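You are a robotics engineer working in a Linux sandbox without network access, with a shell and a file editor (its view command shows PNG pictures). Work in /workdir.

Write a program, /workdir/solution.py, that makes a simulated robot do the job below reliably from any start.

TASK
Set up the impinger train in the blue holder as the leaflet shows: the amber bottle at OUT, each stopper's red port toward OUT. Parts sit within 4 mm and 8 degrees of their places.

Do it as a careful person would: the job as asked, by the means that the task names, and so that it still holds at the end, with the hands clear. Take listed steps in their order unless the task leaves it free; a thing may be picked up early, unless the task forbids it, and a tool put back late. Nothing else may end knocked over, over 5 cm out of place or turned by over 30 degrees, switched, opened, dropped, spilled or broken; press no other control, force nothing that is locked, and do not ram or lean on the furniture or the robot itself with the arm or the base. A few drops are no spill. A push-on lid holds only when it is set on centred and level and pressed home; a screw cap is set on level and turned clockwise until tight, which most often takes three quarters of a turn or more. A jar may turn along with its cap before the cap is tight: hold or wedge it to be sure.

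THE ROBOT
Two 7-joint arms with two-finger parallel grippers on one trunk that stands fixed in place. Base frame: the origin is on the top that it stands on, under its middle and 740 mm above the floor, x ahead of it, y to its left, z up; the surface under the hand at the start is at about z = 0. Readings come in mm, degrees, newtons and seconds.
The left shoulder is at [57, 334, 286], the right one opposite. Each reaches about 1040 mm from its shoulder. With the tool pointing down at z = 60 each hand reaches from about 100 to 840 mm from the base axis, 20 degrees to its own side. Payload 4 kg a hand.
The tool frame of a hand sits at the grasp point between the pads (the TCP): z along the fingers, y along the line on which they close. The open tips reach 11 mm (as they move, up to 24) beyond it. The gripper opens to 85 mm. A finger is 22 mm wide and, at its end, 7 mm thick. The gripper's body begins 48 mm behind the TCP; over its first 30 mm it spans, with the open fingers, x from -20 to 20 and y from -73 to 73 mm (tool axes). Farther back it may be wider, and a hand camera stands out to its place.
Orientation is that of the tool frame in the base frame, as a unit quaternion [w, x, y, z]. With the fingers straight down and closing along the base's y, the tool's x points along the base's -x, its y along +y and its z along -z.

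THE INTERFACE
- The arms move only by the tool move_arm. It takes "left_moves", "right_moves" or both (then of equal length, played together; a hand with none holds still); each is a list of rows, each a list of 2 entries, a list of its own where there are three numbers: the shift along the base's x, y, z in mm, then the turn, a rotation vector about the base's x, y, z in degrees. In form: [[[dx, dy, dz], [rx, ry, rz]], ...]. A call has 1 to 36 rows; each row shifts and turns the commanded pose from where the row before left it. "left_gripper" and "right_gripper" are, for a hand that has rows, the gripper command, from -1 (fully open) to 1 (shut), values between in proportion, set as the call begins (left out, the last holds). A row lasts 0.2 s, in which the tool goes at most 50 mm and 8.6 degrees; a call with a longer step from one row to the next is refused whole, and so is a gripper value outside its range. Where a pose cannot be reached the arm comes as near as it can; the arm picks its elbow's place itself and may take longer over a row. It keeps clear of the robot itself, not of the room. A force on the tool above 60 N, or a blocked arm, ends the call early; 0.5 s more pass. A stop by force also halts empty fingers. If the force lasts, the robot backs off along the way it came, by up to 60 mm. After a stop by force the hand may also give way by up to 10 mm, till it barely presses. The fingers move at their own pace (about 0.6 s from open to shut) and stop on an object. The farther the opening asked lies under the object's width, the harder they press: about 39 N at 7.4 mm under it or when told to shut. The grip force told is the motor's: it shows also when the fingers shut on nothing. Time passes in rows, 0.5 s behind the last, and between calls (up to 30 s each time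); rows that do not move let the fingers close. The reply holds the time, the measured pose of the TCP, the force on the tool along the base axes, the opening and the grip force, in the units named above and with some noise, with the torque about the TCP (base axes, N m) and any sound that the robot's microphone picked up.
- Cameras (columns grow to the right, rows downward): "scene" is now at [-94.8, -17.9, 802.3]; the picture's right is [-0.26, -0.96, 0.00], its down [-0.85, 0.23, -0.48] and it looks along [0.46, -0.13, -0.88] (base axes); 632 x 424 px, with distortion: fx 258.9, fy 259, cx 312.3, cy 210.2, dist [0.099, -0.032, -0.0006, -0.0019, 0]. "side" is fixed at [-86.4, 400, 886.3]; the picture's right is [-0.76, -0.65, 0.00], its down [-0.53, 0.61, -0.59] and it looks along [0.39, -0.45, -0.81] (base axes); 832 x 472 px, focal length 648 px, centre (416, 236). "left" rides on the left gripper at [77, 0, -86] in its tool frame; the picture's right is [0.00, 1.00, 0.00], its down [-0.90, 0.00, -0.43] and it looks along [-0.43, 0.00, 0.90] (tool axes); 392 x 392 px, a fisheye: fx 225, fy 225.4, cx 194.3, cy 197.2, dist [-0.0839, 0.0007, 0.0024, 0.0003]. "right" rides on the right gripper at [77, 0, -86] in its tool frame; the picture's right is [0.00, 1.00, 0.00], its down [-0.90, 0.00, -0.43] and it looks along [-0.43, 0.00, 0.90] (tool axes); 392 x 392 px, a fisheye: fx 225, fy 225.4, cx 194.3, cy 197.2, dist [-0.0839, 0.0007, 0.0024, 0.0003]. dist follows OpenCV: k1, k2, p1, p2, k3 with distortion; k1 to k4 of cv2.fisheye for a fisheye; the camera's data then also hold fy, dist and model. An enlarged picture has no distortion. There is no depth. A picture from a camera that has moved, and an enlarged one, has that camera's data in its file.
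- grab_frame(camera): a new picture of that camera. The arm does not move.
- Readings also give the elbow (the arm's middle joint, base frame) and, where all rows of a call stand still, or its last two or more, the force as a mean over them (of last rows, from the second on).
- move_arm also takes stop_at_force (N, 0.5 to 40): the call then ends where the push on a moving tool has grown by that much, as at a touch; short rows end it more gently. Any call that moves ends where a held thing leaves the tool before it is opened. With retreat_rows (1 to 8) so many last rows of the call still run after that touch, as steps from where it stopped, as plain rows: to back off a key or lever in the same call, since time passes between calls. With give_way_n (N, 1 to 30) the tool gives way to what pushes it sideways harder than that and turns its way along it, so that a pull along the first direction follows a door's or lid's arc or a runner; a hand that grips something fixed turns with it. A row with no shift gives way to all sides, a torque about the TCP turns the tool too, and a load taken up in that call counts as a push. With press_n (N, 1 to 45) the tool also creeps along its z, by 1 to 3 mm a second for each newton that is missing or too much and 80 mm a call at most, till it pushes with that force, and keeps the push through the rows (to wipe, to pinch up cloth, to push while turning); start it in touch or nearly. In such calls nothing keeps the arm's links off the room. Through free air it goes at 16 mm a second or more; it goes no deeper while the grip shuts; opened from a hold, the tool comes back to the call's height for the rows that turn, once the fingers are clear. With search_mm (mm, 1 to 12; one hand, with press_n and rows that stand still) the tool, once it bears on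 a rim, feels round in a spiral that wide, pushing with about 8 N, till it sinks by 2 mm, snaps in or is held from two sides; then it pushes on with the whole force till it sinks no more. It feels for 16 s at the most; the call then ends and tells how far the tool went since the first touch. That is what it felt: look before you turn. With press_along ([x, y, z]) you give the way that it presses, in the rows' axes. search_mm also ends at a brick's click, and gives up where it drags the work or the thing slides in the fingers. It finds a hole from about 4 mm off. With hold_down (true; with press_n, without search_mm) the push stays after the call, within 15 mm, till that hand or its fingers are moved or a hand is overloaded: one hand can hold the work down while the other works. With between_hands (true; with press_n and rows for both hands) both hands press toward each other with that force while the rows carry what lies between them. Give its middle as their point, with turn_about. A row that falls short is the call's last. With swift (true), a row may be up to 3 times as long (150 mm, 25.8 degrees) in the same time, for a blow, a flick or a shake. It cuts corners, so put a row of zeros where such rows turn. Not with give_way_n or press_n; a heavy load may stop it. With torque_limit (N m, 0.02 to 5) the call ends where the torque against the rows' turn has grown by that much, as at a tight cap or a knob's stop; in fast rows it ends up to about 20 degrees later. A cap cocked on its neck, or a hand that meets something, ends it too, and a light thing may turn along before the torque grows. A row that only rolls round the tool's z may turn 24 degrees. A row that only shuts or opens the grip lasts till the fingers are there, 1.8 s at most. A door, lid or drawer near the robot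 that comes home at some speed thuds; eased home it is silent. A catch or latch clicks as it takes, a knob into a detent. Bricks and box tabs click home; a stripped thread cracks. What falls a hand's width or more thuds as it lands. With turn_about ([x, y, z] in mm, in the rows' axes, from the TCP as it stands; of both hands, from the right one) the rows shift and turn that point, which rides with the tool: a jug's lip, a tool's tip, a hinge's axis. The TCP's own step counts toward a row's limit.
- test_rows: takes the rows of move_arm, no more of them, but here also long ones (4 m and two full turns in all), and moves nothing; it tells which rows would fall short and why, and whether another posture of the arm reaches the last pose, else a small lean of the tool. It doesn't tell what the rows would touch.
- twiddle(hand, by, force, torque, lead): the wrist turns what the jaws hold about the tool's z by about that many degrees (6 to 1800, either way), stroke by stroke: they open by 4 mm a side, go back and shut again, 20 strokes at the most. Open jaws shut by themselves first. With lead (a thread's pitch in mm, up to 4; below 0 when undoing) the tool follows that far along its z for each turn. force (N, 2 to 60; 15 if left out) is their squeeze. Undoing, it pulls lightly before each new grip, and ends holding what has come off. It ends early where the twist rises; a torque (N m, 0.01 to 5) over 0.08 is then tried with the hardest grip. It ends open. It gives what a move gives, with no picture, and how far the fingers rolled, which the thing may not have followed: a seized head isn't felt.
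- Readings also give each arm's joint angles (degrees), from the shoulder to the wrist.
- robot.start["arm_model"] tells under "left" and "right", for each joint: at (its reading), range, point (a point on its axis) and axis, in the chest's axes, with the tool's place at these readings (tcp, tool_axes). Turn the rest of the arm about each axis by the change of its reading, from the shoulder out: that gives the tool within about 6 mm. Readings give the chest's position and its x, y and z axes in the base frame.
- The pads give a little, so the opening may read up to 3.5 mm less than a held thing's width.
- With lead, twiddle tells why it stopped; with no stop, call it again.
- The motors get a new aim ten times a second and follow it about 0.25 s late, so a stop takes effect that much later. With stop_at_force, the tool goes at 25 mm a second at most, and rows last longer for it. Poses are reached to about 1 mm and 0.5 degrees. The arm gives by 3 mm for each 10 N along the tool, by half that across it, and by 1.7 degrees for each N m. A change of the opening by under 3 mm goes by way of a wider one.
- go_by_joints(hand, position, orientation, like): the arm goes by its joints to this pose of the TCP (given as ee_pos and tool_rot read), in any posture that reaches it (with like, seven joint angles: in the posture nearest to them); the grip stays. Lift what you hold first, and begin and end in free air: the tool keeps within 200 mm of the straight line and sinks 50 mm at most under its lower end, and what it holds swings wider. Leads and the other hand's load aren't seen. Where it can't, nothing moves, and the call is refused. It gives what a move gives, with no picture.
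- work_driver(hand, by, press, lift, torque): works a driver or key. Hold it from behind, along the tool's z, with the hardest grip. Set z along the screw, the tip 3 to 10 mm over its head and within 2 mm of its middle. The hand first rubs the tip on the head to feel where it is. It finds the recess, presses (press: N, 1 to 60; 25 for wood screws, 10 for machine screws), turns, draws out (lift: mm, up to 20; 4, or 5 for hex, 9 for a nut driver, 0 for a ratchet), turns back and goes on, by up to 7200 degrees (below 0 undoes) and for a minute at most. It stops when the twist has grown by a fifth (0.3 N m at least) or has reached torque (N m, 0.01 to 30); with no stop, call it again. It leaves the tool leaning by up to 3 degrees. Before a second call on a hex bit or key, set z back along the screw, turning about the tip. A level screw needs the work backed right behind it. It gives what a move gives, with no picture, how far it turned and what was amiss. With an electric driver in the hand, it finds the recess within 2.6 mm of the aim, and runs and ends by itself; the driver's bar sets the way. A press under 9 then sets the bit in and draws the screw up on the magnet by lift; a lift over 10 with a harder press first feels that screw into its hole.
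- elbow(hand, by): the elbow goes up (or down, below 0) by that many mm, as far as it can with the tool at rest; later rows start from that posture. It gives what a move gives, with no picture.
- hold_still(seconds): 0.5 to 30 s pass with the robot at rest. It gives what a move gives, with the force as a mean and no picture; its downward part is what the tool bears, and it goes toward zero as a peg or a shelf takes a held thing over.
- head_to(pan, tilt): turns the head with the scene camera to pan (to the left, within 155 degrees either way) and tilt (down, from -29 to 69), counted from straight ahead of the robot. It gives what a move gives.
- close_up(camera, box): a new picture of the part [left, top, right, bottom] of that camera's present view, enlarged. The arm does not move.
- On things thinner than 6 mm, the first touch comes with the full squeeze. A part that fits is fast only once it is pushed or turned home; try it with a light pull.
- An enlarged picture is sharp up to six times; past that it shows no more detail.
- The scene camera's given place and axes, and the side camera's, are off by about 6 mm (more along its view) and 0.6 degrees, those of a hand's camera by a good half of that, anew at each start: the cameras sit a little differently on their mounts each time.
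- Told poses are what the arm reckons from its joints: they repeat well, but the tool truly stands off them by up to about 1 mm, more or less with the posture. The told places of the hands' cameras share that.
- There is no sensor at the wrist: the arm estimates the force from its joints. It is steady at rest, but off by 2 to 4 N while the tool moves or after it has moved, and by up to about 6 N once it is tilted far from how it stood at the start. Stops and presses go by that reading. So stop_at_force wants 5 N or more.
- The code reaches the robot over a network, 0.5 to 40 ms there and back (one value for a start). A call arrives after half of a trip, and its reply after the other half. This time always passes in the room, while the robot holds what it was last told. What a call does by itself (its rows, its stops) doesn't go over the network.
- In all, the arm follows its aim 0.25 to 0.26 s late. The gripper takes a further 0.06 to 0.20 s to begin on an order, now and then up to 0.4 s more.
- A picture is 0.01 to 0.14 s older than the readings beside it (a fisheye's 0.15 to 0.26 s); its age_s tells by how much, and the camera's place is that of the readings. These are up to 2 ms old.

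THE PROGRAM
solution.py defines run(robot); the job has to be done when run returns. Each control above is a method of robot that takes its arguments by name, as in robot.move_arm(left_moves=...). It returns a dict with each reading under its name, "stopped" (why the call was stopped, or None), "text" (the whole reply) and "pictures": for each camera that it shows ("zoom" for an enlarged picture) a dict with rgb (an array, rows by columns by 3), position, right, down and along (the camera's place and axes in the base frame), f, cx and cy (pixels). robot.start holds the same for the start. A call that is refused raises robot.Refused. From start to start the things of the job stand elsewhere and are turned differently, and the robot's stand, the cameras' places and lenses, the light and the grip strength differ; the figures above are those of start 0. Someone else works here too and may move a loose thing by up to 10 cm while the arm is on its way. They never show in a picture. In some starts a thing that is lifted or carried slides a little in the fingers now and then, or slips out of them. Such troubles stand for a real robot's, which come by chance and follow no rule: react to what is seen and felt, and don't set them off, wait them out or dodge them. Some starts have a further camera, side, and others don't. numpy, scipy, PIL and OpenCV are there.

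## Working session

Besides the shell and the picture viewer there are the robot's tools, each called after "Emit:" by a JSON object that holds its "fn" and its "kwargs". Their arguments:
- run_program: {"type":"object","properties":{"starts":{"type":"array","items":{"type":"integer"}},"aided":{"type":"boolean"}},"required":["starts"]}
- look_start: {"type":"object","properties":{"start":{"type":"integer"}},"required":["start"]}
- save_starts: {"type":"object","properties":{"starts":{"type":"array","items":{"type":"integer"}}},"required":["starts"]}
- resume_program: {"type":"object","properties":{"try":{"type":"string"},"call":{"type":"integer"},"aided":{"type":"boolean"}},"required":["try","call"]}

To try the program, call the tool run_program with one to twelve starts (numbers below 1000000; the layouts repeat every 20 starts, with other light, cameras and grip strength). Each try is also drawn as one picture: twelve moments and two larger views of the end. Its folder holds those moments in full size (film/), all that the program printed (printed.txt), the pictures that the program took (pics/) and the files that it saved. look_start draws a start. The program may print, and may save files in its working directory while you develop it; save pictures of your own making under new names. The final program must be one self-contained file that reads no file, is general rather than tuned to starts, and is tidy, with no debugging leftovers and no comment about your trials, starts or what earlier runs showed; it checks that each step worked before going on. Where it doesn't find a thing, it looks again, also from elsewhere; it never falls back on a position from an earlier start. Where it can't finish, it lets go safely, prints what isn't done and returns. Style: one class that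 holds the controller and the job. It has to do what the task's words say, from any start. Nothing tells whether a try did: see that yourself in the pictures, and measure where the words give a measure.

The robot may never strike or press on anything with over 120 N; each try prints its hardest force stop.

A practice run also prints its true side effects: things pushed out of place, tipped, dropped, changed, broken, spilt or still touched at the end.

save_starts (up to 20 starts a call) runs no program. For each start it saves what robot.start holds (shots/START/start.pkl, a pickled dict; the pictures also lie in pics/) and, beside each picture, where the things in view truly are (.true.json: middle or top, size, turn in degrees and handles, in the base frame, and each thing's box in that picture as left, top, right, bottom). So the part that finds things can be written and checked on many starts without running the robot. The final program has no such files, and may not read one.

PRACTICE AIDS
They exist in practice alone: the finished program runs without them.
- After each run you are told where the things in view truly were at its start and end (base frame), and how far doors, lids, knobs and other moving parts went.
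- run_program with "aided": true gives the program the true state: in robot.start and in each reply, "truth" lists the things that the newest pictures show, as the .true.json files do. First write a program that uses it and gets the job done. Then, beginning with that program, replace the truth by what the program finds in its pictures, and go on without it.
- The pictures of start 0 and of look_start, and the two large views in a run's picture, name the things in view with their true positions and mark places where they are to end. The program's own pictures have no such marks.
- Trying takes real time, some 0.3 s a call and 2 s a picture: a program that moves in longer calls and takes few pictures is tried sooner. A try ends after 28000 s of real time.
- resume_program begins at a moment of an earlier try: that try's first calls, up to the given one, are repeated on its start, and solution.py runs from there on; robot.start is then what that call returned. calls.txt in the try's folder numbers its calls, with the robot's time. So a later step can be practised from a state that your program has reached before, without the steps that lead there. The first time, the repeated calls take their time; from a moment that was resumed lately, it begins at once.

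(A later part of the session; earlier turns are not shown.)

Emit:
{"fn": "run_program", "kwargs": {"starts": [32,40,42,44,46,47,49,50,53,55,59,41], "aided": true}}

```text
start 32: the program ran to its end; ended at 1297 s after 578 calls; force stops 0; side effects: none; picture: runs/012_start32/film.png
truly, at the start (base frame, mm): clear impinger bottle middle [174.0, 218.0, 50.0], turned 30.0 degrees; impinger stopper middle [447.0, 230.0, 20.0], turned -40.0 degrees; dip tube middle [285.0, 460.0, 64.0], turned 90.0 degrees; clear impinger bottle middle [115.0, 263.0, 50.0], turned 86.0 degrees; impinger stopper middle [417.0, 327.0, 20.0], turned -94.0 degrees; dip tube middle [325.0, 460.0, 64.0], turned 90.0 degrees; clear impinger bottle middle [368.0, 204.0, 50.0], turned -159.0 degrees; impinger stopper middle [364.0, -312.0, 20.0], turned -105.0 degrees; dip tube middle [365.0, 460.0, 64.0], turned 90.0 degrees; amber impinger bottle middle [251.0, 344.0, 50.0], turned 63.0 degrees; impinger stopper middle [242.0, -266.0, 20.0], turned -2.0 degrees; dip tube middle [405.0, 460.0, 64.0], turned 90.0 degrees; glass bend middle [180.0, 104.0, 20.0], turned 68.0 degrees; glass bend middle [362.0, -216.0, 20.0], turned 15.0 degrees; glass bend middle [447.0, -224.0, 20.0], turned -43.0 degrees; inlet filter middle [410.0, 116.0, 23.0], turned 118.0 degrees
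truly, at the end (base frame, mm): clear impinger bottle middle [315.0, 121.0, 56.0], turned 0.0 degrees; impinger stopper middle [386.0, 218.0, 15.0], turned -136.0 degrees; dip tube middle [285.0, 460.0, 64.0], turned 90.0 degrees; clear impinger bottle middle [314.0, 60.0, 56.0], turned -54.0 degrees; impinger stopper middle [316.0, 182.0, 114.0], turned -91.0 degrees; dip tube middle [325.0, 460.0, 64.0], turned 90.0 degrees; clear impinger bottle middle [315.0, 183.0, 56.0], turned -49.0 degrees; impinger stopper middle [315.0, 60.0, 114.0], turned -91.0 degrees; dip tube middle [365.0, 460.0, 64.0], turned 90.0 degrees; amber impinger bottle middle [315.0, -2.0, 56.0], turned -12.0 degrees; impinger stopper middle [315.0, 120.0, 114.0], turned -91.0 degrees; dip tube middle [405.0, 460.0, 64.0], turned 90.0 degrees; glass bend middle [180.0, 104.0, 20.0], turned 68.0 degrees; glass bend middle [362.0, -216.0, 20.0], turned 15.0 degrees; glass bend middle [447.0, -224.0, 20.0], turned -43.0 degrees; inlet filter middle [410.0, 116.0, 23.0], turned 118.0 degrees
[1] TEST drop of clear bottle at [174.6 217.5 152.3]
[2] the clear bottle does not go in
[2] the clear bottle does not go in
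[2] the clear bottle does not go in
[5] TEST drop of stopper at [447.4 229.9 154. ]
[7] no stopper is in sight
[7] no stopper is in sight
[7] no stopper is in sight
[7] no stopper is in sight
[7] no stopper is in sight
[7] no stopper is in sight
[7] no stopper is in sight
[7] no stopper is in sight
[7] no stopper is in sight
[7] no stopper is in sight
[7] no stopper is in sight
[7] no stopper is in sight
[7] not done: stopper, dip tube, dip tube, dip tube, dip tube, g

start 40: the program ran to its end; ended at 663 s after 202 calls; force stops 0; side effects: none; picture: runs/012_start40/film.png
truly, at the start (base frame, mm): clear impinger bottle middle [170.0, 21.0, 50.0], turned -149.0 degrees; impinger stopper middle [450.0, 21.0, 20.0], turned -122.0 degrees; dip tube middle [285.0, 260.0, 64.0], turned 90.0 degrees; clear impinger bottle middle [260.0, 191.0, 50.0], turned -116.0 degrees; impinger stopper middle [371.0, 109.0, 20.0], turned 95.0 degrees; dip tube middle [325.0, 260.0, 64.0], turned 90.0 degrees; clear impinger bottle middle [256.0, 80.0, 50.0], turned 178.0 degrees; impinger stopper middle [236.0, -455.0, 20.0], turned -38.0 degrees; dip tube middle [365.0, 260.0, 64.0], turned 90.0 degrees; amber impinger bottle middle [399.0, 170.0, 50.0], turned 105.0 degrees; impinger stopper middle [347.0, -483.0, 20.0], turned -150.0 degrees; dip tube middle [405.0, 260.0, 64.0], turned 90.0 degrees; glass bend middle [385.0, -56.0, 20.0], turned 86.0 degrees; glass bend middle [430.0, -183.0, 20.0], turned -110.0 degrees; glass bend middle [450.0, -537.0, 20.0], turned -137.0 degrees; inlet filter middle [445.0, -62.0, 23.0], turned 58.0 degrees
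truly, at the end (base frame, mm): clear impinger bottle middle [315.0, -79.0, 56.0], turned -29.0 degrees; impinger stopper middle [450.0, 21.0, 20.0], turned -122.0 degrees; dip tube middle [285.0, 260.0, 64.0], turned 90.0 degrees; clear impinger bottle middle [149.0, 6.0, 18.0], turned 135.0 degrees; impinger stopper middle [373.0, 104.0, 20.0], turned 94.0 degrees; dip tube middle [325.0, 260.0, 64.0], turned 90.0 degrees; clear impinger bottle middle [315.0, -17.0, 56.0], turned -62.0 degrees; impinger stopper middle [236.0, -455.0, 20.0], turned -38.0 degrees; dip tube middle [365.0, 260.0, 64.0], turned 90.0 degrees; amber impinger bottle middle [399.0, 170.0, 50.0], turned 105.0 degrees; impinger stopper middle [347.0, -483.0, 20.0], turned -150.0 degrees; dip tube middle [405.0, 260.0, 64.0], turned 90.0 degrees; glass bend middle [385.0, -56.0, 20.0], turned 86.0 degrees; glass bend middle [430.0, -183.0, 20.0], turned -110.0 degrees; glass bend middle [450.0, -537.0, 20.0], turned -137.0 degrees; inlet filter middle [445.0, -62.0, 23.0], turned 58.0 degrees
[2] TEST drop of clear bottle at [261.  191.9 133.8]
[2] the clear bottle does not go in
[2] the clear bottle slid in the fingers
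[2] the clear bottle does not go in
[2] the clear bottle does not go in
[2] the clear bottle does not go in
[2] the clear bottle does not go in
[2] the clear bottle slid in the fingers
[2] the clear bottle slid in the fingers
[2] the clear bottle slid in the fingers
[2] the clear bottle slid in the fingers
[2] not done: clear bottle, amber bottle, stopper, stopper, stop

start 42: the program ran to its end; ended at 1284 s after 614 calls; force stops 0; side effects: none; picture: runs/012_start42/film.png
truly, at the start (base frame, mm): clear impinger bottle middle [224.0, 392.0, 50.0], turned -155.0 degrees; impinger stopper middle [425.0, 294.0, 20.0], turned -175.0 degrees; dip tube middle [285.0, 460.0, 64.0], turned 90.0 degrees; clear impinger bottle middle [240.0, 301.0, 50.0], turned -144.0 degrees; impinger stopper middle [527.0, 402.0, 20.0], turned -159.0 degrees; dip tube middle [325.0, 460.0, 64.0], turned 90.0 degrees; clear impinger bottle middle [430.0, 206.0, 50.0], turned 115.0 degrees; impinger stopper middle [211.0, -242.0, 20.0], turned -124.0 degrees; dip tube middle [365.0, 460.0, 64.0], turned 90.0 degrees; amber impinger bottle middle [323.0, 327.0, 50.0], turned -48.0 degrees; impinger stopper middle [404.0, -347.0, 20.0], turned -145.0 degrees; dip tube middle [405.0, 460.0, 64.0], turned 90.0 degrees; glass bend middle [192.0, -346.0, 20.0], turned -79.0 degrees; glass bend middle [211.0, -157.0, 20.0], turned -114.0 degrees; glass bend middle [493.0, -166.0, 20.0], turned 144.0 degrees; inlet filter middle [245.0, 186.0, 23.0], turned 128.0 degrees
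truly, at the end (base frame, mm): clear impinger bottle middle [315.0, 121.0, 56.0], turned 116.0 degrees; impinger stopper middle [316.0, 183.0, 114.0], turned -91.0 degrees; dip tube middle [316.0, 67.0, 76.0], turned -164.0 degrees; clear impinger bottle middle [316.0, 59.0, 56.0], turned -141.0 degrees; impinger stopper middle [314.0, -2.0, 114.0], turned -91.0 degrees; dip tube middle [316.0, 191.0, 76.0], turned 0.0 degrees; clear impinger bottle middle [315.0, 183.0, 56.0], turned -139.0 degrees; impinger stopper middle [316.0, 121.0, 114.0], turned -92.0 degrees; dip tube middle [353.0, 411.0, 32.0], turned 66.0 degrees; amber impinger bottle middle [314.0, -2.0, 56.0], turned -168.0 degrees; impinger stopper middle [316.0, 59.0, 114.0], turned -90.0 degrees; dip tube middle [316.0, 129.0, 76.0], turned -27.0 degrees; glass bend middle [192.0, -346.0, 20.0], turned -79.0 degrees; glass bend middle [211.0, -157.0, 20.0], turned -114.0 degrees; glass bend middle [493.0, -166.0, 20.0], turned 144.0 degrees; inlet filter middle [245.0, 186.0, 23.0], turned 128.0 degrees
[1] TEST drop of clear bottle at [240.8 300.  141.4]
[5] TEST drop of stopper at [526.8 403.8  86.3]
[11] TEST drop of dip tube at [351.5 362.4 267. ]
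[11] no dip tube is in sight
[11] no dip tube is in sight
[11] no dip tube is in sight
[11] no dip tube is in sight
[11] no dip tube is in sight
[11] no dip tube is in sight
[11] no dip tube is in sight
[11] no dip tube is in sight
[11] no dip tube is in sight
[11] no dip tube is in sight
[11] no dip tube is in sight
[11] not done: dip tube, glass bend, glass bend, glass bend, inle

start 44: the program ran to its end; ended at 1256 s after 554 calls; force stops 0; side effects: none; picture: runs/012_start44/film.png
truly, at the start (base frame, mm): clear impinger bottle middle [239.0, 185.0, 50.0], turned 97.0 degrees; impinger stopper middle [368.0, 254.0, 20.0], turned -65.0 degrees; dip tube middle [285.0, 460.0, 64.0], turned 90.0 degrees; clear impinger bottle middle [152.0, 348.0, 50.0], turned 149.0 degrees; impinger stopper middle [447.0, 351.0, 20.0], turned 56.0 degrees; dip tube middle [325.0, 460.0, 64.0], turned 90.0 degrees; clear impinger bottle middle [443.0, 141.0, 50.0], turned 74.0 degrees; impinger stopper middle [306.0, -273.0, 20.0], turned 0.0 degrees; dip tube middle [365.0, 460.0, 64.0], turned 90.0 degrees; amber impinger bottle middle [270.0, 319.0, 50.0], turned -63.0 degrees; impinger stopper middle [354.0, -217.0, 20.0], turned 100.0 degrees; dip tube middle [405.0, 460.0, 64.0], turned 90.0 degrees; glass bend middle [136.0, 127.0, 20.0], turned -81.0 degrees; glass bend middle [112.0, -74.0, 20.0], turned 6.0 degrees; glass bend middle [129.0, -195.0, 20.0], turned 177.0 degrees; inlet filter middle [471.0, 35.0, 23.0], turned 118.0 degrees
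truly, at the end (base frame, mm): clear impinger bottle middle [315.0, 121.0, 56.0], turned 66.0 degrees; impinger stopper middle [316.0, 120.0, 114.0], turned -91.0 degrees; dip tube middle [316.0, 128.0, 76.0], turned 0.0 degrees; clear impinger bottle middle [315.0, 59.0, 56.0], turned 62.0 degrees; impinger stopper middle [315.0, 182.0, 114.0], turned -89.0 degrees; dip tube middle [315.0, 5.0, 76.0], turned -80.0 degrees; clear impinger bottle middle [315.0, 183.0, 56.0], turned 180.0 degrees; impinger stopper middle [316.0, 59.0, 114.0], turned -89.0 degrees; dip tube middle [315.0, 190.0, 76.0], turned 1.0 degrees; amber impinger bottle middle [315.0, -3.0, 56.0], turned -139.0 degrees; impinger stopper middle [315.0, -3.0, 114.0], turned -91.0 degrees; dip tube middle [316.0, 67.0, 76.0], turned 2.0 degrees; glass bend middle [316.0, 90.0, 142.0], turned 90.0 degrees; glass bend middle [316.0, 27.0, 142.0], turned -92.0 degrees; glass bend middle [316.0, 151.0, 142.0], turned -89.0 degrees; inlet filter middle [316.0, 190.0, 145.0], turned -136.0 degrees
[2] TEST drop of clear bottle at [160.1 350.9 133.7]
[4] the stopper is not where it was
[7] TEST drop of stopper at [ 354.4 -216.7   85.8]
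[8] TEST drop of dip tube at [323.9 436.3 267. ]
[16] TEST drop of hose barb at [ 449.6 -166.   123.9]
[16] the fingers met something on their way to the hose barb
[16] the fingers met something on their way to the hose barb
[16] the fingers met something on their way to the hose barb
[16] the fingers met something on their way to the hose barb
[16] the fingers met something on their way to the hose barb
[16] the fingers met something on their way to the hose barb
[36] the train is set up

start 46: the program ran to its end; ended at 1091 s after 452 calls; force stops 0; side effects: none; picture: runs/012_start46/film.png
truly, at the start (base frame, mm): clear impinger bottle middle [207.0, 28.0, 50.0], turned 166.0 degrees; impinger stopper middle [400.0, 168.0, 20.0], turned -122.0 degrees; dip tube middle [285.0, 260.0, 64.0], turned 90.0 degrees; clear impinger bottle middle [119.0, 171.0, 50.0], turned -109.0 degrees; impinger stopper middle [549.0, 178.0, 20.0], turned -94.0 degrees; dip tube middle [325.0, 260.0, 64.0], turned 90.0 degrees; clear impinger bottle middle [382.0, 99.0, 50.0], turned 2.0 degrees; impinger stopper middle [201.0, -446.0, 20.0], turned 81.0 degrees; dip tube middle [365.0, 260.0, 64.0], turned 90.0 degrees; amber impinger bottle middle [189.0, 177.0, 50.0], turned -93.0 degrees; impinger stopper middle [378.0, -480.0, 20.0], turned -41.0 degrees; dip tube middle [405.0, 260.0, 64.0], turned 90.0 degrees; glass bend middle [438.0, -399.0, 20.0], turned -7.0 degrees; glass bend middle [159.0, -335.0, 20.0], turned 63.0 degrees; glass bend middle [387.0, -39.0, 20.0], turned 116.0 degrees; inlet filter middle [188.0, -149.0, 23.0], turned -167.0 degrees
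truly, at the end (base frame, mm): clear impinger bottle middle [315.0, -141.0, 56.0], turned 93.0 degrees; impinger stopper middle [316.0, -79.0, 114.0], turned -90.0 degrees; dip tube middle [315.0, -195.0, 76.0], turned 171.0 degrees; clear impinger bottle middle [316.0, -79.0, 56.0], turned 14.0 degrees; impinger stopper middle [315.0, -142.0, 114.0], turned -90.0 degrees; dip tube middle [315.0, -133.0, 76.0], turned 1.0 degrees; clear impinger bottle middle [315.0, -17.0, 56.0], turned 122.0 degrees; impinger stopper middle [315.0, -204.0, 114.0], turned -89.0 degrees; dip tube middle [316.0, -8.0, 76.0], turned 0.0 degrees; amber impinger bottle middle [315.0, -203.0, 56.0], turned -75.0 degrees; impinger stopper middle [316.0, -17.0, 114.0], turned -90.0 degrees; dip tube middle [316.0, -70.0, 76.0], turned 1.0 degrees; glass bend middle [316.0, -48.0, 142.0], turned -91.0 degrees; glass bend middle [315.0, -172.0, 142.0], turned 91.0 degrees; glass bend middle [316.0, -109.0, 142.0], turned 89.0 degrees; inlet filter middle [317.0, -8.0, 145.0], turned -9.0 degrees
[0] TEST drop of clear bottle at [209.   29.1 143.7]
[4] TEST drop of stopper at [ 376.6 -479.7   97.8]
[9] TEST drop of dip tube at [295.1 180.3 267.1]
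[15] TEST drop of inlet filter at [ 190.6 -147.5  128.1]
[15] the inlet filter is not where it was
[36] the train is set up

start 47: the program ran to its end; ended at 1514 s after 525 calls; force stops 0; side effects: none; picture: runs/012_start47/film.png
truly, at the start (base frame, mm): clear impinger bottle middle [174.0, 151.0, 50.0], turned -161.0 degrees; impinger stopper middle [396.0, 47.0, 20.0], turned -92.0 degrees; dip tube middle [285.0, 260.0, 64.0], turned 90.0 degrees; clear impinger bottle middle [148.0, 260.0, 50.0], turned 96.0 degrees; impinger stopper middle [370.0, 180.0, 20.0], turned -110.0 degrees; dip tube middle [325.0, 260.0, 64.0], turned 90.0 degrees; clear impinger bottle middle [236.0, -3.0, 50.0], turned -132.0 degrees; impinger stopper middle [221.0, -466.0, 20.0], turned 19.0 degrees; dip tube middle [365.0, 260.0, 64.0], turned 90.0 degrees; amber impinger bottle middle [265.0, 126.0, 50.0], turned -89.0 degrees; impinger stopper middle [431.0, -516.0, 20.0], turned 175.0 degrees; dip tube middle [405.0, 260.0, 64.0], turned 90.0 degrees; glass bend middle [569.0, -374.0, 20.0], turned 37.0 degrees; glass bend middle [152.0, -395.0, 20.0], turned 49.0 degrees; glass bend middle [231.0, -107.0, 20.0], turned 164.0 degrees; inlet filter middle [461.0, -90.0, 23.0], turned 38.0 degrees
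truly, at the end (base frame, mm): clear impinger bottle middle [316.0, -17.0, 56.0], turned -47.0 degrees; impinger stopper middle [316.0, -79.0, 114.0], turned -91.0 degrees; dip tube middle [334.0, 216.0, 5.0], turned 104.0 degrees; clear impinger bottle middle [315.0, -79.0, 56.0], turned 66.0 degrees; impinger stopper middle [316.0, -141.0, 114.0], turned -91.0 degrees; dip tube middle [316.0, -70.0, 76.0], turned 0.0 degrees; clear impinger bottle middle [315.0, -141.0, 56.0], turned -118.0 degrees; impinger stopper middle [316.0, -204.0, 114.0], turned -89.0 degrees; dip tube middle [316.0, -8.0, 76.0], turned 0.0 degrees; amber impinger bottle middle [316.0, -203.0, 56.0], turned 35.0 degrees; impinger stopper middle [315.0, -17.0, 114.0], turned -89.0 degrees; dip tube middle [315.0, -133.0, 76.0], turned 0.0 degrees; glass bend middle [569.0, -374.0, 20.0], turned 37.0 degrees; glass bend middle [152.0, -395.0, 20.0], turned 49.0 degrees; glass bend middle [231.0, -107.0, 20.0], turned 164.0 degrees; inlet filter middle [461.0, -90.0, 23.0], turned 38.0 degrees
[0] TEST drop of clear bottle at [236.7  -2.4 147.9]
[2] the fingers did not get the clear bottle
[2] the clear bottle slid in the fingers
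[5] the stopper left the fingers
[5] the stopper is not where it was
[5] the stopper slid in the fingers
[7] TEST drop of stopper at [ 222.9 -465.1  124.3]
[11] TEST drop of dip tube at [289.7 201.1 267.3]
[11] the fingers met something on their way to the dip tube
[11] the fingers met something on their way to the dip tube
[11] the fingers met something on their way to the dip tube
[11] the fingers met something on their way to the dip tube
[11] the fingers did not get the dip tube
[11] the fingers did not get the dip tube
[11] the fingers did not get the dip tube
[11] the fingers met something on their way to the dip tube
[11] the fingers cannot get at the dip tube
[11] the dip tube is not where it was
[11] the fingers did not get the dip tube
[11] not done: dip tube, glass bend, glass bend, glass bend, inle

start 49: the program ran to its end; ended at 626 s after 234 calls; force stops 0; side effects: none; picture: runs/012_start49/film.png
truly, at the start (base frame, mm): clear impinger bottle middle [194.0, 182.0, 50.0], turned 46.0 degrees; impinger stopper middle [459.0, 124.0, 20.0], turned 169.0 degrees; dip tube middle [285.0, 460.0, 64.0], turned 90.0 degrees; clear impinger bottle middle [115.0, 218.0, 50.0], turned -117.0 degrees; impinger stopper middle [424.0, 352.0, 20.0], turned -133.0 degrees; dip tube middle [325.0, 460.0, 64.0], turned 90.0 degrees; clear impinger bottle middle [372.0, 194.0, 50.0], turned 56.0 degrees; impinger stopper middle [141.0, -218.0, 20.0], turned 90.0 degrees; dip tube middle [365.0, 460.0, 64.0], turned 90.0 degrees; amber impinger bottle middle [415.0, 275.0, 50.0], turned -59.0 degrees; impinger stopper middle [330.0, -265.0, 20.0], turned 105.0 degrees; dip tube middle [405.0, 460.0, 64.0], turned 90.0 degrees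; glass bend middle [484.0, -209.0, 20.0], turned -88.0 degrees; glass bend middle [456.0, 19.0, 20.0], turned 34.0 degrees; glass bend middle [448.0, -56.0, 20.0], turned 168.0 degrees; inlet filter middle [387.0, 32.0, 23.0], turned 39.0 degrees
truly, at the end (base frame, mm): clear impinger bottle middle [315.0, 121.0, 56.0], turned 166.0 degrees; impinger stopper middle [459.0, 124.0, 20.0], turned 169.0 degrees; dip tube middle [285.0, 460.0, 64.0], turned 90.0 degrees; clear impinger bottle middle [315.0, 59.0, 56.0], turned -104.0 degrees; impinger stopper middle [423.0, 368.0, 20.0], turned -138.0 degrees; dip tube middle [325.0, 460.0, 64.0], turned 90.0 degrees; clear impinger bottle middle [314.0, 184.0, 56.0], turned 165.0 degrees; impinger stopper middle [141.0, -218.0, 20.0], turned 90.0 degrees; dip tube middle [365.0, 460.0, 64.0], turned 90.0 degrees; amber impinger bottle middle [425.0, 296.0, 18.0], turned -37.0 degrees; impinger stopper middle [330.0, -265.0, 20.0], turned 105.0 degrees; dip tube middle [405.0, 460.0, 64.0], turned 90.0 degrees; glass bend middle [484.0, -209.0, 20.0], turned -88.0 degrees; glass bend middle [456.0, 19.0, 20.0], turned 34.0 degrees; glass bend middle [448.0, -56.0, 20.0], turned 168.0 degrees; inlet filter middle [387.0, 32.0, 23.0], turned 39.0 degrees
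[2] the clear bottle slid in the fingers
[3] TEST drop of amber bottle at [413.8 274.8 141.8]
[3] the amber bottle does not go in
[3] the amber bottle does not go in
[3] the amber bottle slid in the fingers
[3] the amber bottle slid in the fingers
[3] the amber bottle does not show in its place
[3] the amber bottle is not where it was
[3] the arm fell short
[3] the amber bottle slid in the fingers
[3] the amber bottle slid in the fingers
[3] not done: amber bottle, stopper, stopper, stopper, stopper,

start 50: the program ran to its end; ended at 1023 s after 533 calls; force stops 0; side effects: none; picture: runs/012_start50/film.png
truly, at the start (base frame, mm): clear impinger bottle middle [115.0, -15.0, 50.0], turned -28.0 degrees; impinger stopper middle [447.0, 89.0, 20.0], turned -1.0 degrees; dip tube middle [285.0, 260.0, 64.0], turned 90.0 degrees; clear impinger bottle middle [211.0, 172.0, 50.0], turned 106.0 degrees; impinger stopper middle [571.0, 156.0, 20.0], turned -52.0 degrees; dip tube middle [325.0, 260.0, 64.0], turned 90.0 degrees; clear impinger bottle middle [430.0, -19.0, 50.0], turned 39.0 degrees; impinger stopper middle [179.0, -453.0, 20.0], turned -14.0 degrees; dip tube middle [365.0, 260.0, 64.0], turned 90.0 degrees; amber impinger bottle middle [250.0, 68.0, 50.0], turned 88.0 degrees; impinger stopper middle [302.0, -513.0, 20.0], turned -164.0 degrees; dip tube middle [405.0, 260.0, 64.0], turned 90.0 degrees; glass bend middle [441.0, -252.0, 20.0], turned 47.0 degrees; glass bend middle [431.0, -392.0, 20.0], turned 130.0 degrees; glass bend middle [451.0, -117.0, 20.0], turned 46.0 degrees; inlet filter middle [384.0, -93.0, 23.0], turned -91.0 degrees
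truly, at the end (base frame, mm): clear impinger bottle middle [315.0, -141.0, 56.0], turned -87.0 degrees; impinger stopper middle [315.0, -17.0, 114.0], turned -90.0 degrees; dip tube middle [285.0, 260.0, 64.0], turned 90.0 degrees; clear impinger bottle middle [315.0, -79.0, 56.0], turned -135.0 degrees; impinger stopper middle [586.0, 88.0, 22.0], turned -175.0 degrees; dip tube middle [325.0, 260.0, 64.0], turned 90.0 degrees; clear impinger bottle middle [315.0, -17.0, 56.0], turned 164.0 degrees; impinger stopper middle [316.0, -141.0, 114.0], turned -90.0 degrees; dip tube middle [365.0, 260.0, 64.0], turned 90.0 degrees; amber impinger bottle middle [315.0, -202.0, 56.0], turned -168.0 degrees; impinger stopper middle [315.0, -79.0, 114.0], turned -90.0 degrees; dip tube middle [405.0, 260.0, 64.0], turned 90.0 degrees; glass bend middle [441.0, -252.0, 20.0], turned 47.0 degrees; glass bend middle [431.0, -392.0, 20.0], turned 130.0 degrees; glass bend middle [451.0, -117.0, 20.0], turned 46.0 degrees; inlet filter middle [384.0, -93.0, 23.0], turned -91.0 degrees
[1] the clear bottle slid in the fingers
[3] TEST drop of amber bottle at [249.3  67.7 139.7]
[5] TEST drop of stopper at [570.4 155.  105.9]
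[5] the stopper slid in the fingers
[7] no stopper is in sight
[7] no stopper is in sight
[7] no stopper is in sight
[7] no stopper is in sight
[7] no stopper is in sight
[7] no stopper is in sight
[7] no stopper is in sight
[7] no stopper is in sight
[7] no stopper is in sight
[7] no stopper is in sight
[7] no stopper is in sight
[7] no stopper is in sight
[7] not done: stopper, dip tube, dip tube, dip tube, dip tube, g

start 53: the program ran to its end; ended at 1220 s after 529 calls; force stops 0; side effects: none; picture: runs/012_start53/film.png
truly, at the start (base frame, mm): clear impinger bottle middle [188.0, 92.0, 50.0], turned -92.0 degrees; impinger stopper middle [469.0, 82.0, 20.0], turned 145.0 degrees; dip tube middle [285.0, 260.0, 64.0], turned 90.0 degrees; clear impinger bottle middle [383.0, 145.0, 50.0], turned 112.0 degrees; impinger stopper middle [527.0, 216.0, 20.0], turned -166.0 degrees; dip tube middle [325.0, 260.0, 64.0], turned 90.0 degrees; clear impinger bottle middle [413.0, -25.0, 50.0], turned 97.0 degrees; impinger stopper middle [171.0, -219.0, 20.0], turned -140.0 degrees; dip tube middle [365.0, 260.0, 64.0], turned 90.0 degrees; amber impinger bottle middle [252.0, 164.0, 50.0], turned 164.0 degrees; impinger stopper middle [300.0, -505.0, 20.0], turned -86.0 degrees; dip tube middle [405.0, 260.0, 64.0], turned 90.0 degrees; glass bend middle [388.0, -199.0, 20.0], turned 121.0 degrees; glass bend middle [385.0, 43.0, 20.0], turned -170.0 degrees; glass bend middle [370.0, -100.0, 20.0], turned 131.0 degrees; inlet filter middle [271.0, -134.0, 23.0], turned -145.0 degrees
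truly, at the end (base frame, mm): clear impinger bottle middle [315.0, -141.0, 56.0], turned 28.0 degrees; impinger stopper middle [316.0, -18.0, 114.0], turned -91.0 degrees; dip tube middle [315.0, -133.0, 76.0], turned -1.0 degrees; clear impinger bottle middle [315.0, -17.0, 56.0], turned -124.0 degrees; impinger stopper middle [315.0, -79.0, 114.0], turned -92.0 degrees; dip tube middle [317.0, -195.0, 76.0], turned 27.0 degrees; clear impinger bottle middle [315.0, -79.0, 56.0], turned -143.0 degrees; impinger stopper middle [315.0, -141.0, 114.0], turned -93.0 degrees; dip tube middle [316.0, -9.0, 76.0], turned 1.0 degrees; amber impinger bottle middle [315.0, -203.0, 56.0], turned -91.0 degrees; impinger stopper middle [316.0, -203.0, 114.0], turned -92.0 degrees; dip tube middle [315.0, -71.0, 76.0], turned -1.0 degrees; glass bend middle [315.0, -110.0, 142.0], turned 91.0 degrees; glass bend middle [315.0, -49.0, 142.0], turned -90.0 degrees; glass bend middle [316.0, -171.0, 142.0], turned 92.0 degrees; inlet filter middle [316.0, -10.0, 145.0], turned -40.0 degrees
[0] TEST drop of clear bottle at [382.1 146.3 134.9]
[5] the stopper is not where it was
[7] TEST drop of stopper at [ 300.1 -505.   113.5]
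[9] TEST drop of dip tube at [322.9 175.7 267. ]
[16] TEST drop of hose barb at [ 469.6 -180.2  104. ]
[36] the train is set up

start 55: the program ran to its end; ended at 1634 s after 768 calls; force stops 0; side effects: trn orifice on the floor; picture: runs/012_start55/film.png
truly, at the start (base frame, mm): clear impinger bottle middle [217.0, 88.0, 50.0], turned -111.0 degrees; impinger stopper middle [371.0, 119.0, 20.0], turned 170.0 degrees; dip tube middle [285.0, 360.0, 64.0], turned 90.0 degrees; clear impinger bottle middle [47.0, 207.0, 50.0], turned 3.0 degrees; impinger stopper middle [512.0, 144.0, 20.0], turned 10.0 degrees; dip tube middle [325.0, 360.0, 64.0], turned 90.0 degrees; clear impinger bottle middle [364.0, 201.0, 50.0], turned 16.0 degrees; impinger stopper middle [207.0, -432.0, 20.0], turned 8.0 degrees; dip tube middle [365.0, 360.0, 64.0], turned 90.0 degrees; amber impinger bottle middle [264.0, 304.0, 50.0], turned -85.0 degrees; impinger stopper middle [274.0, -356.0, 20.0], turned 36.0 degrees; dip tube middle [405.0, 360.0, 64.0], turned 90.0 degrees; glass bend middle [441.0, -382.0, 20.0], turned 90.0 degrees; glass bend middle [385.0, 44.0, 20.0], turned -156.0 degrees; glass bend middle [157.0, -333.0, 20.0], turned 95.0 degrees; inlet filter middle [252.0, -150.0, 23.0], turned -147.0 degrees
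truly, at the end (base frame, mm): clear impinger bottle middle [314.0, -42.0, 56.0], turned 104.0 degrees; impinger stopper middle [316.0, 82.0, 114.0], turned -89.0 degrees; dip tube middle [315.0, -33.0, 76.0], turned 0.0 degrees; clear impinger bottle middle [315.0, 83.0, 56.0], turned 67.0 degrees; impinger stopper middle [316.0, 20.0, 114.0], turned -90.0 degrees; dip tube middle [316.0, 29.0, 76.0], turned 25.0 degrees; clear impinger bottle middle [315.0, 21.0, 56.0], turned 122.0 degrees; impinger stopper middle [316.0, -103.0, 114.0], turned -95.0 degrees; dip tube middle [316.0, 91.0, 76.0], turned 0.0 degrees; amber impinger bottle middle [315.0, -103.0, 56.0], turned 163.0 degrees; impinger stopper middle [315.0, -42.0, 114.0], turned -91.0 degrees; dip tube middle [316.0, -95.0, 76.0], turned -118.0 degrees; glass bend middle [316.0, -10.0, 142.0], turned 88.0 degrees; glass bend middle [316.0, 52.0, 142.0], turned 90.0 degrees; glass bend middle [315.0, -72.0, 142.0], turned 91.0 degrees; inlet filter middle [316.0, 91.0, 145.0], turned -42.0 degrees
[0] TEST drop of clear bottle at [217.5  88.3 148.7]
[2] the clear bottle slid in the fingers
[3] the amber bottle slid in the fingers
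[4] TEST drop of stopper at [370.6 118.6 100.3]
[10] TEST drop of dip tube at [386.7 284.  267.1]
[14] the glass bend slid in the fingers
[16] TEST drop of hose barb at [ 390.6 -473.7  155.3]
[16] no hose barb is in sight
[16] no hose barb is in sight
[16] no hose barb is in sight
[16] no hose barb is in sight
[16] no hose barb is in sight
[16] no hose barb is in sight
[16] no hose barb is in sight
[16] no hose barb is in sight
[16] no hose barb is in sight
[16] no hose barb is in sight
[16] no hose barb is in sight
[16] not done: hose barb

start 59: the program ran to its end; ended at 1492 s after 503 calls; force stops 0; side effects: none; picture: runs/012_start59/film.png
truly, at the start (base frame, mm): clear impinger bottle middle [117.0, -3.0, 50.0], turned -88.0 degrees; impinger stopper middle [433.0, -55.0, 20.0], turned -116.0 degrees; dip tube middle [285.0, 360.0, 64.0], turned 90.0 degrees; clear impinger bottle middle [125.0, 174.0, 50.0], turned -134.0 degrees; impinger stopper middle [455.0, 244.0, 20.0], turned 130.0 degrees; dip tube middle [325.0, 360.0, 64.0], turned 90.0 degrees; clear impinger bottle middle [409.0, 148.0, 50.0], turned -168.0 degrees; impinger stopper middle [160.0, -321.0, 20.0], turned 77.0 degrees; dip tube middle [365.0, 360.0, 64.0], turned 90.0 degrees; amber impinger bottle middle [282.0, 178.0, 50.0], turned 147.0 degrees; impinger stopper middle [199.0, -255.0, 20.0], turned -164.0 degrees; dip tube middle [405.0, 360.0, 64.0], turned 90.0 degrees; glass bend middle [380.0, -330.0, 20.0], turned 6.0 degrees; glass bend middle [363.0, -109.0, 20.0], turned 72.0 degrees; glass bend middle [482.0, -389.0, 20.0], turned -132.0 degrees; inlet filter middle [414.0, -179.0, 11.0], turned 90.0 degrees
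truly, at the end (base frame, mm): clear impinger bottle middle [316.0, -41.0, 56.0], turned -165.0 degrees; impinger stopper middle [315.0, -102.0, 114.0], turned -90.0 degrees; dip tube middle [316.0, 29.0, 76.0], turned 0.0 degrees; clear impinger bottle middle [315.0, 21.0, 56.0], turned -45.0 degrees; impinger stopper middle [316.0, 83.0, 114.0], turned -93.0 degrees; dip tube middle [316.0, -94.0, 76.0], turned -178.0 degrees; clear impinger bottle middle [315.0, 83.0, 56.0], turned -63.0 degrees; impinger stopper middle [316.0, -41.0, 114.0], turned -89.0 degrees; dip tube middle [316.0, -33.0, 76.0], turned -1.0 degrees; amber impinger bottle middle [315.0, -103.0, 56.0], turned -93.0 degrees; impinger stopper middle [316.0, 21.0, 114.0], turned -91.0 degrees; dip tube middle [317.0, 91.0, 76.0], turned 0.0 degrees; glass bend middle [316.0, 51.0, 142.0], turned -89.0 degrees; glass bend middle [316.0, -71.0, 142.0], turned 90.0 degrees; glass bend middle [316.0, -10.0, 142.0], turned -89.0 degrees; inlet filter middle [316.0, 90.0, 145.0], turned 108.0 degrees
[2] TEST drop of clear bottle at [123.5  -2.5 143.6]
[2] the clear bottle slid in the fingers
[5] TEST drop of stopper at [432.7 -55.4 126.8]
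[11] TEST drop of dip tube at [322.2 296.2 266.6]
[15] TEST drop of inlet filter at [ 426.1 -171.9   69.9]
[36] the train is set up

start 41: the program ran to its end; ended at 984 s after 337 calls; force stops 0; side effects: none; picture: runs/012_start41/film.png
truly, at the start (base frame, mm): clear impinger bottle middle [175.0, -175.0, 50.0], turned -65.0 degrees; impinger stopper middle [393.0, -168.0, 20.0], turned 156.0 degrees; dip tube middle [285.0, 60.0, 64.0], turned 90.0 degrees; clear impinger bottle middle [68.0, -101.0, 50.0], turned -32.0 degrees; impinger stopper middle [511.0, -73.0, 20.0], turned -113.0 degrees; dip tube middle [325.0, 60.0, 64.0], turned 90.0 degrees; clear impinger bottle middle [264.0, -99.0, 50.0], turned -91.0 degrees; impinger stopper middle [159.0, -542.0, 20.0], turned -91.0 degrees; dip tube middle [365.0, 60.0, 64.0], turned 90.0 degrees; amber impinger bottle middle [212.0, -11.0, 50.0], turned -13.0 degrees; impinger stopper middle [360.0, -771.0, 20.0], turned 3.0 degrees; dip tube middle [405.0, 60.0, 64.0], turned 90.0 degrees; glass bend middle [146.0, -650.0, 20.0], turned -12.0 degrees; glass bend middle [410.0, -248.0, 20.0], turned 77.0 degrees; glass bend middle [203.0, -697.0, 20.0], turned -101.0 degrees; inlet filter middle [267.0, -354.0, 23.0], turned 110.0 degrees
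truly, at the end (base frame, mm): clear impinger bottle middle [315.0, -217.0, 56.0], turned 40.0 degrees; impinger stopper middle [316.0, -218.0, 114.0], turned -90.0 degrees; dip tube middle [285.0, 60.0, 64.0], turned 90.0 degrees; clear impinger bottle middle [315.0, -341.0, 56.0], turned 119.0 degrees; impinger stopper middle [316.0, -279.0, 114.0], turned -91.0 degrees; dip tube middle [325.0, 60.0, 64.0], turned 90.0 degrees; clear impinger bottle middle [316.0, -278.0, 56.0], turned -30.0 degrees; impinger stopper middle [423.0, -306.0, 20.0], turned 97.0 degrees; dip tube middle [365.0, 60.0, 64.0], turned 90.0 degrees; amber impinger bottle middle [315.0, -403.0, 56.0], turned -105.0 degrees; impinger stopper middle [315.0, -342.0, 114.0], turned -91.0 degrees; dip tube middle [405.0, 60.0, 64.0], turned 90.0 degrees; glass bend middle [146.0, -650.0, 20.0], turned -12.0 degrees; glass bend middle [410.0, -248.0, 20.0], turned 77.0 degrees; glass bend middle [203.0, -697.0, 20.0], turned -101.0 degrees; inlet filter middle [267.0, -354.0, 23.0], turned 110.0 degrees
[3] TEST drop of amber bottle at [213.7  -9.7 135.5]
[3] the amber bottle slid in the fingers
[3] the amber bottle does not go in
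[3] the amber bottle slid in the fingers
[7] TEST drop of stopper at [ 158.2 -546.6   83.5]
[7] the stopper does not go in
[7] the stopper does not go in
[7] the stopper does not go in
[7] the stopper does not go in
[7] the stopper does not go in
[7] the stopper does not go in
[7] the stopper does not go in
[7] the stopper does not go in
[7] the stopper does not go in
[7] the stopper does not go in
[7] not done: stopper, dip tube, dip tube, dip tube, dip tube, g
```

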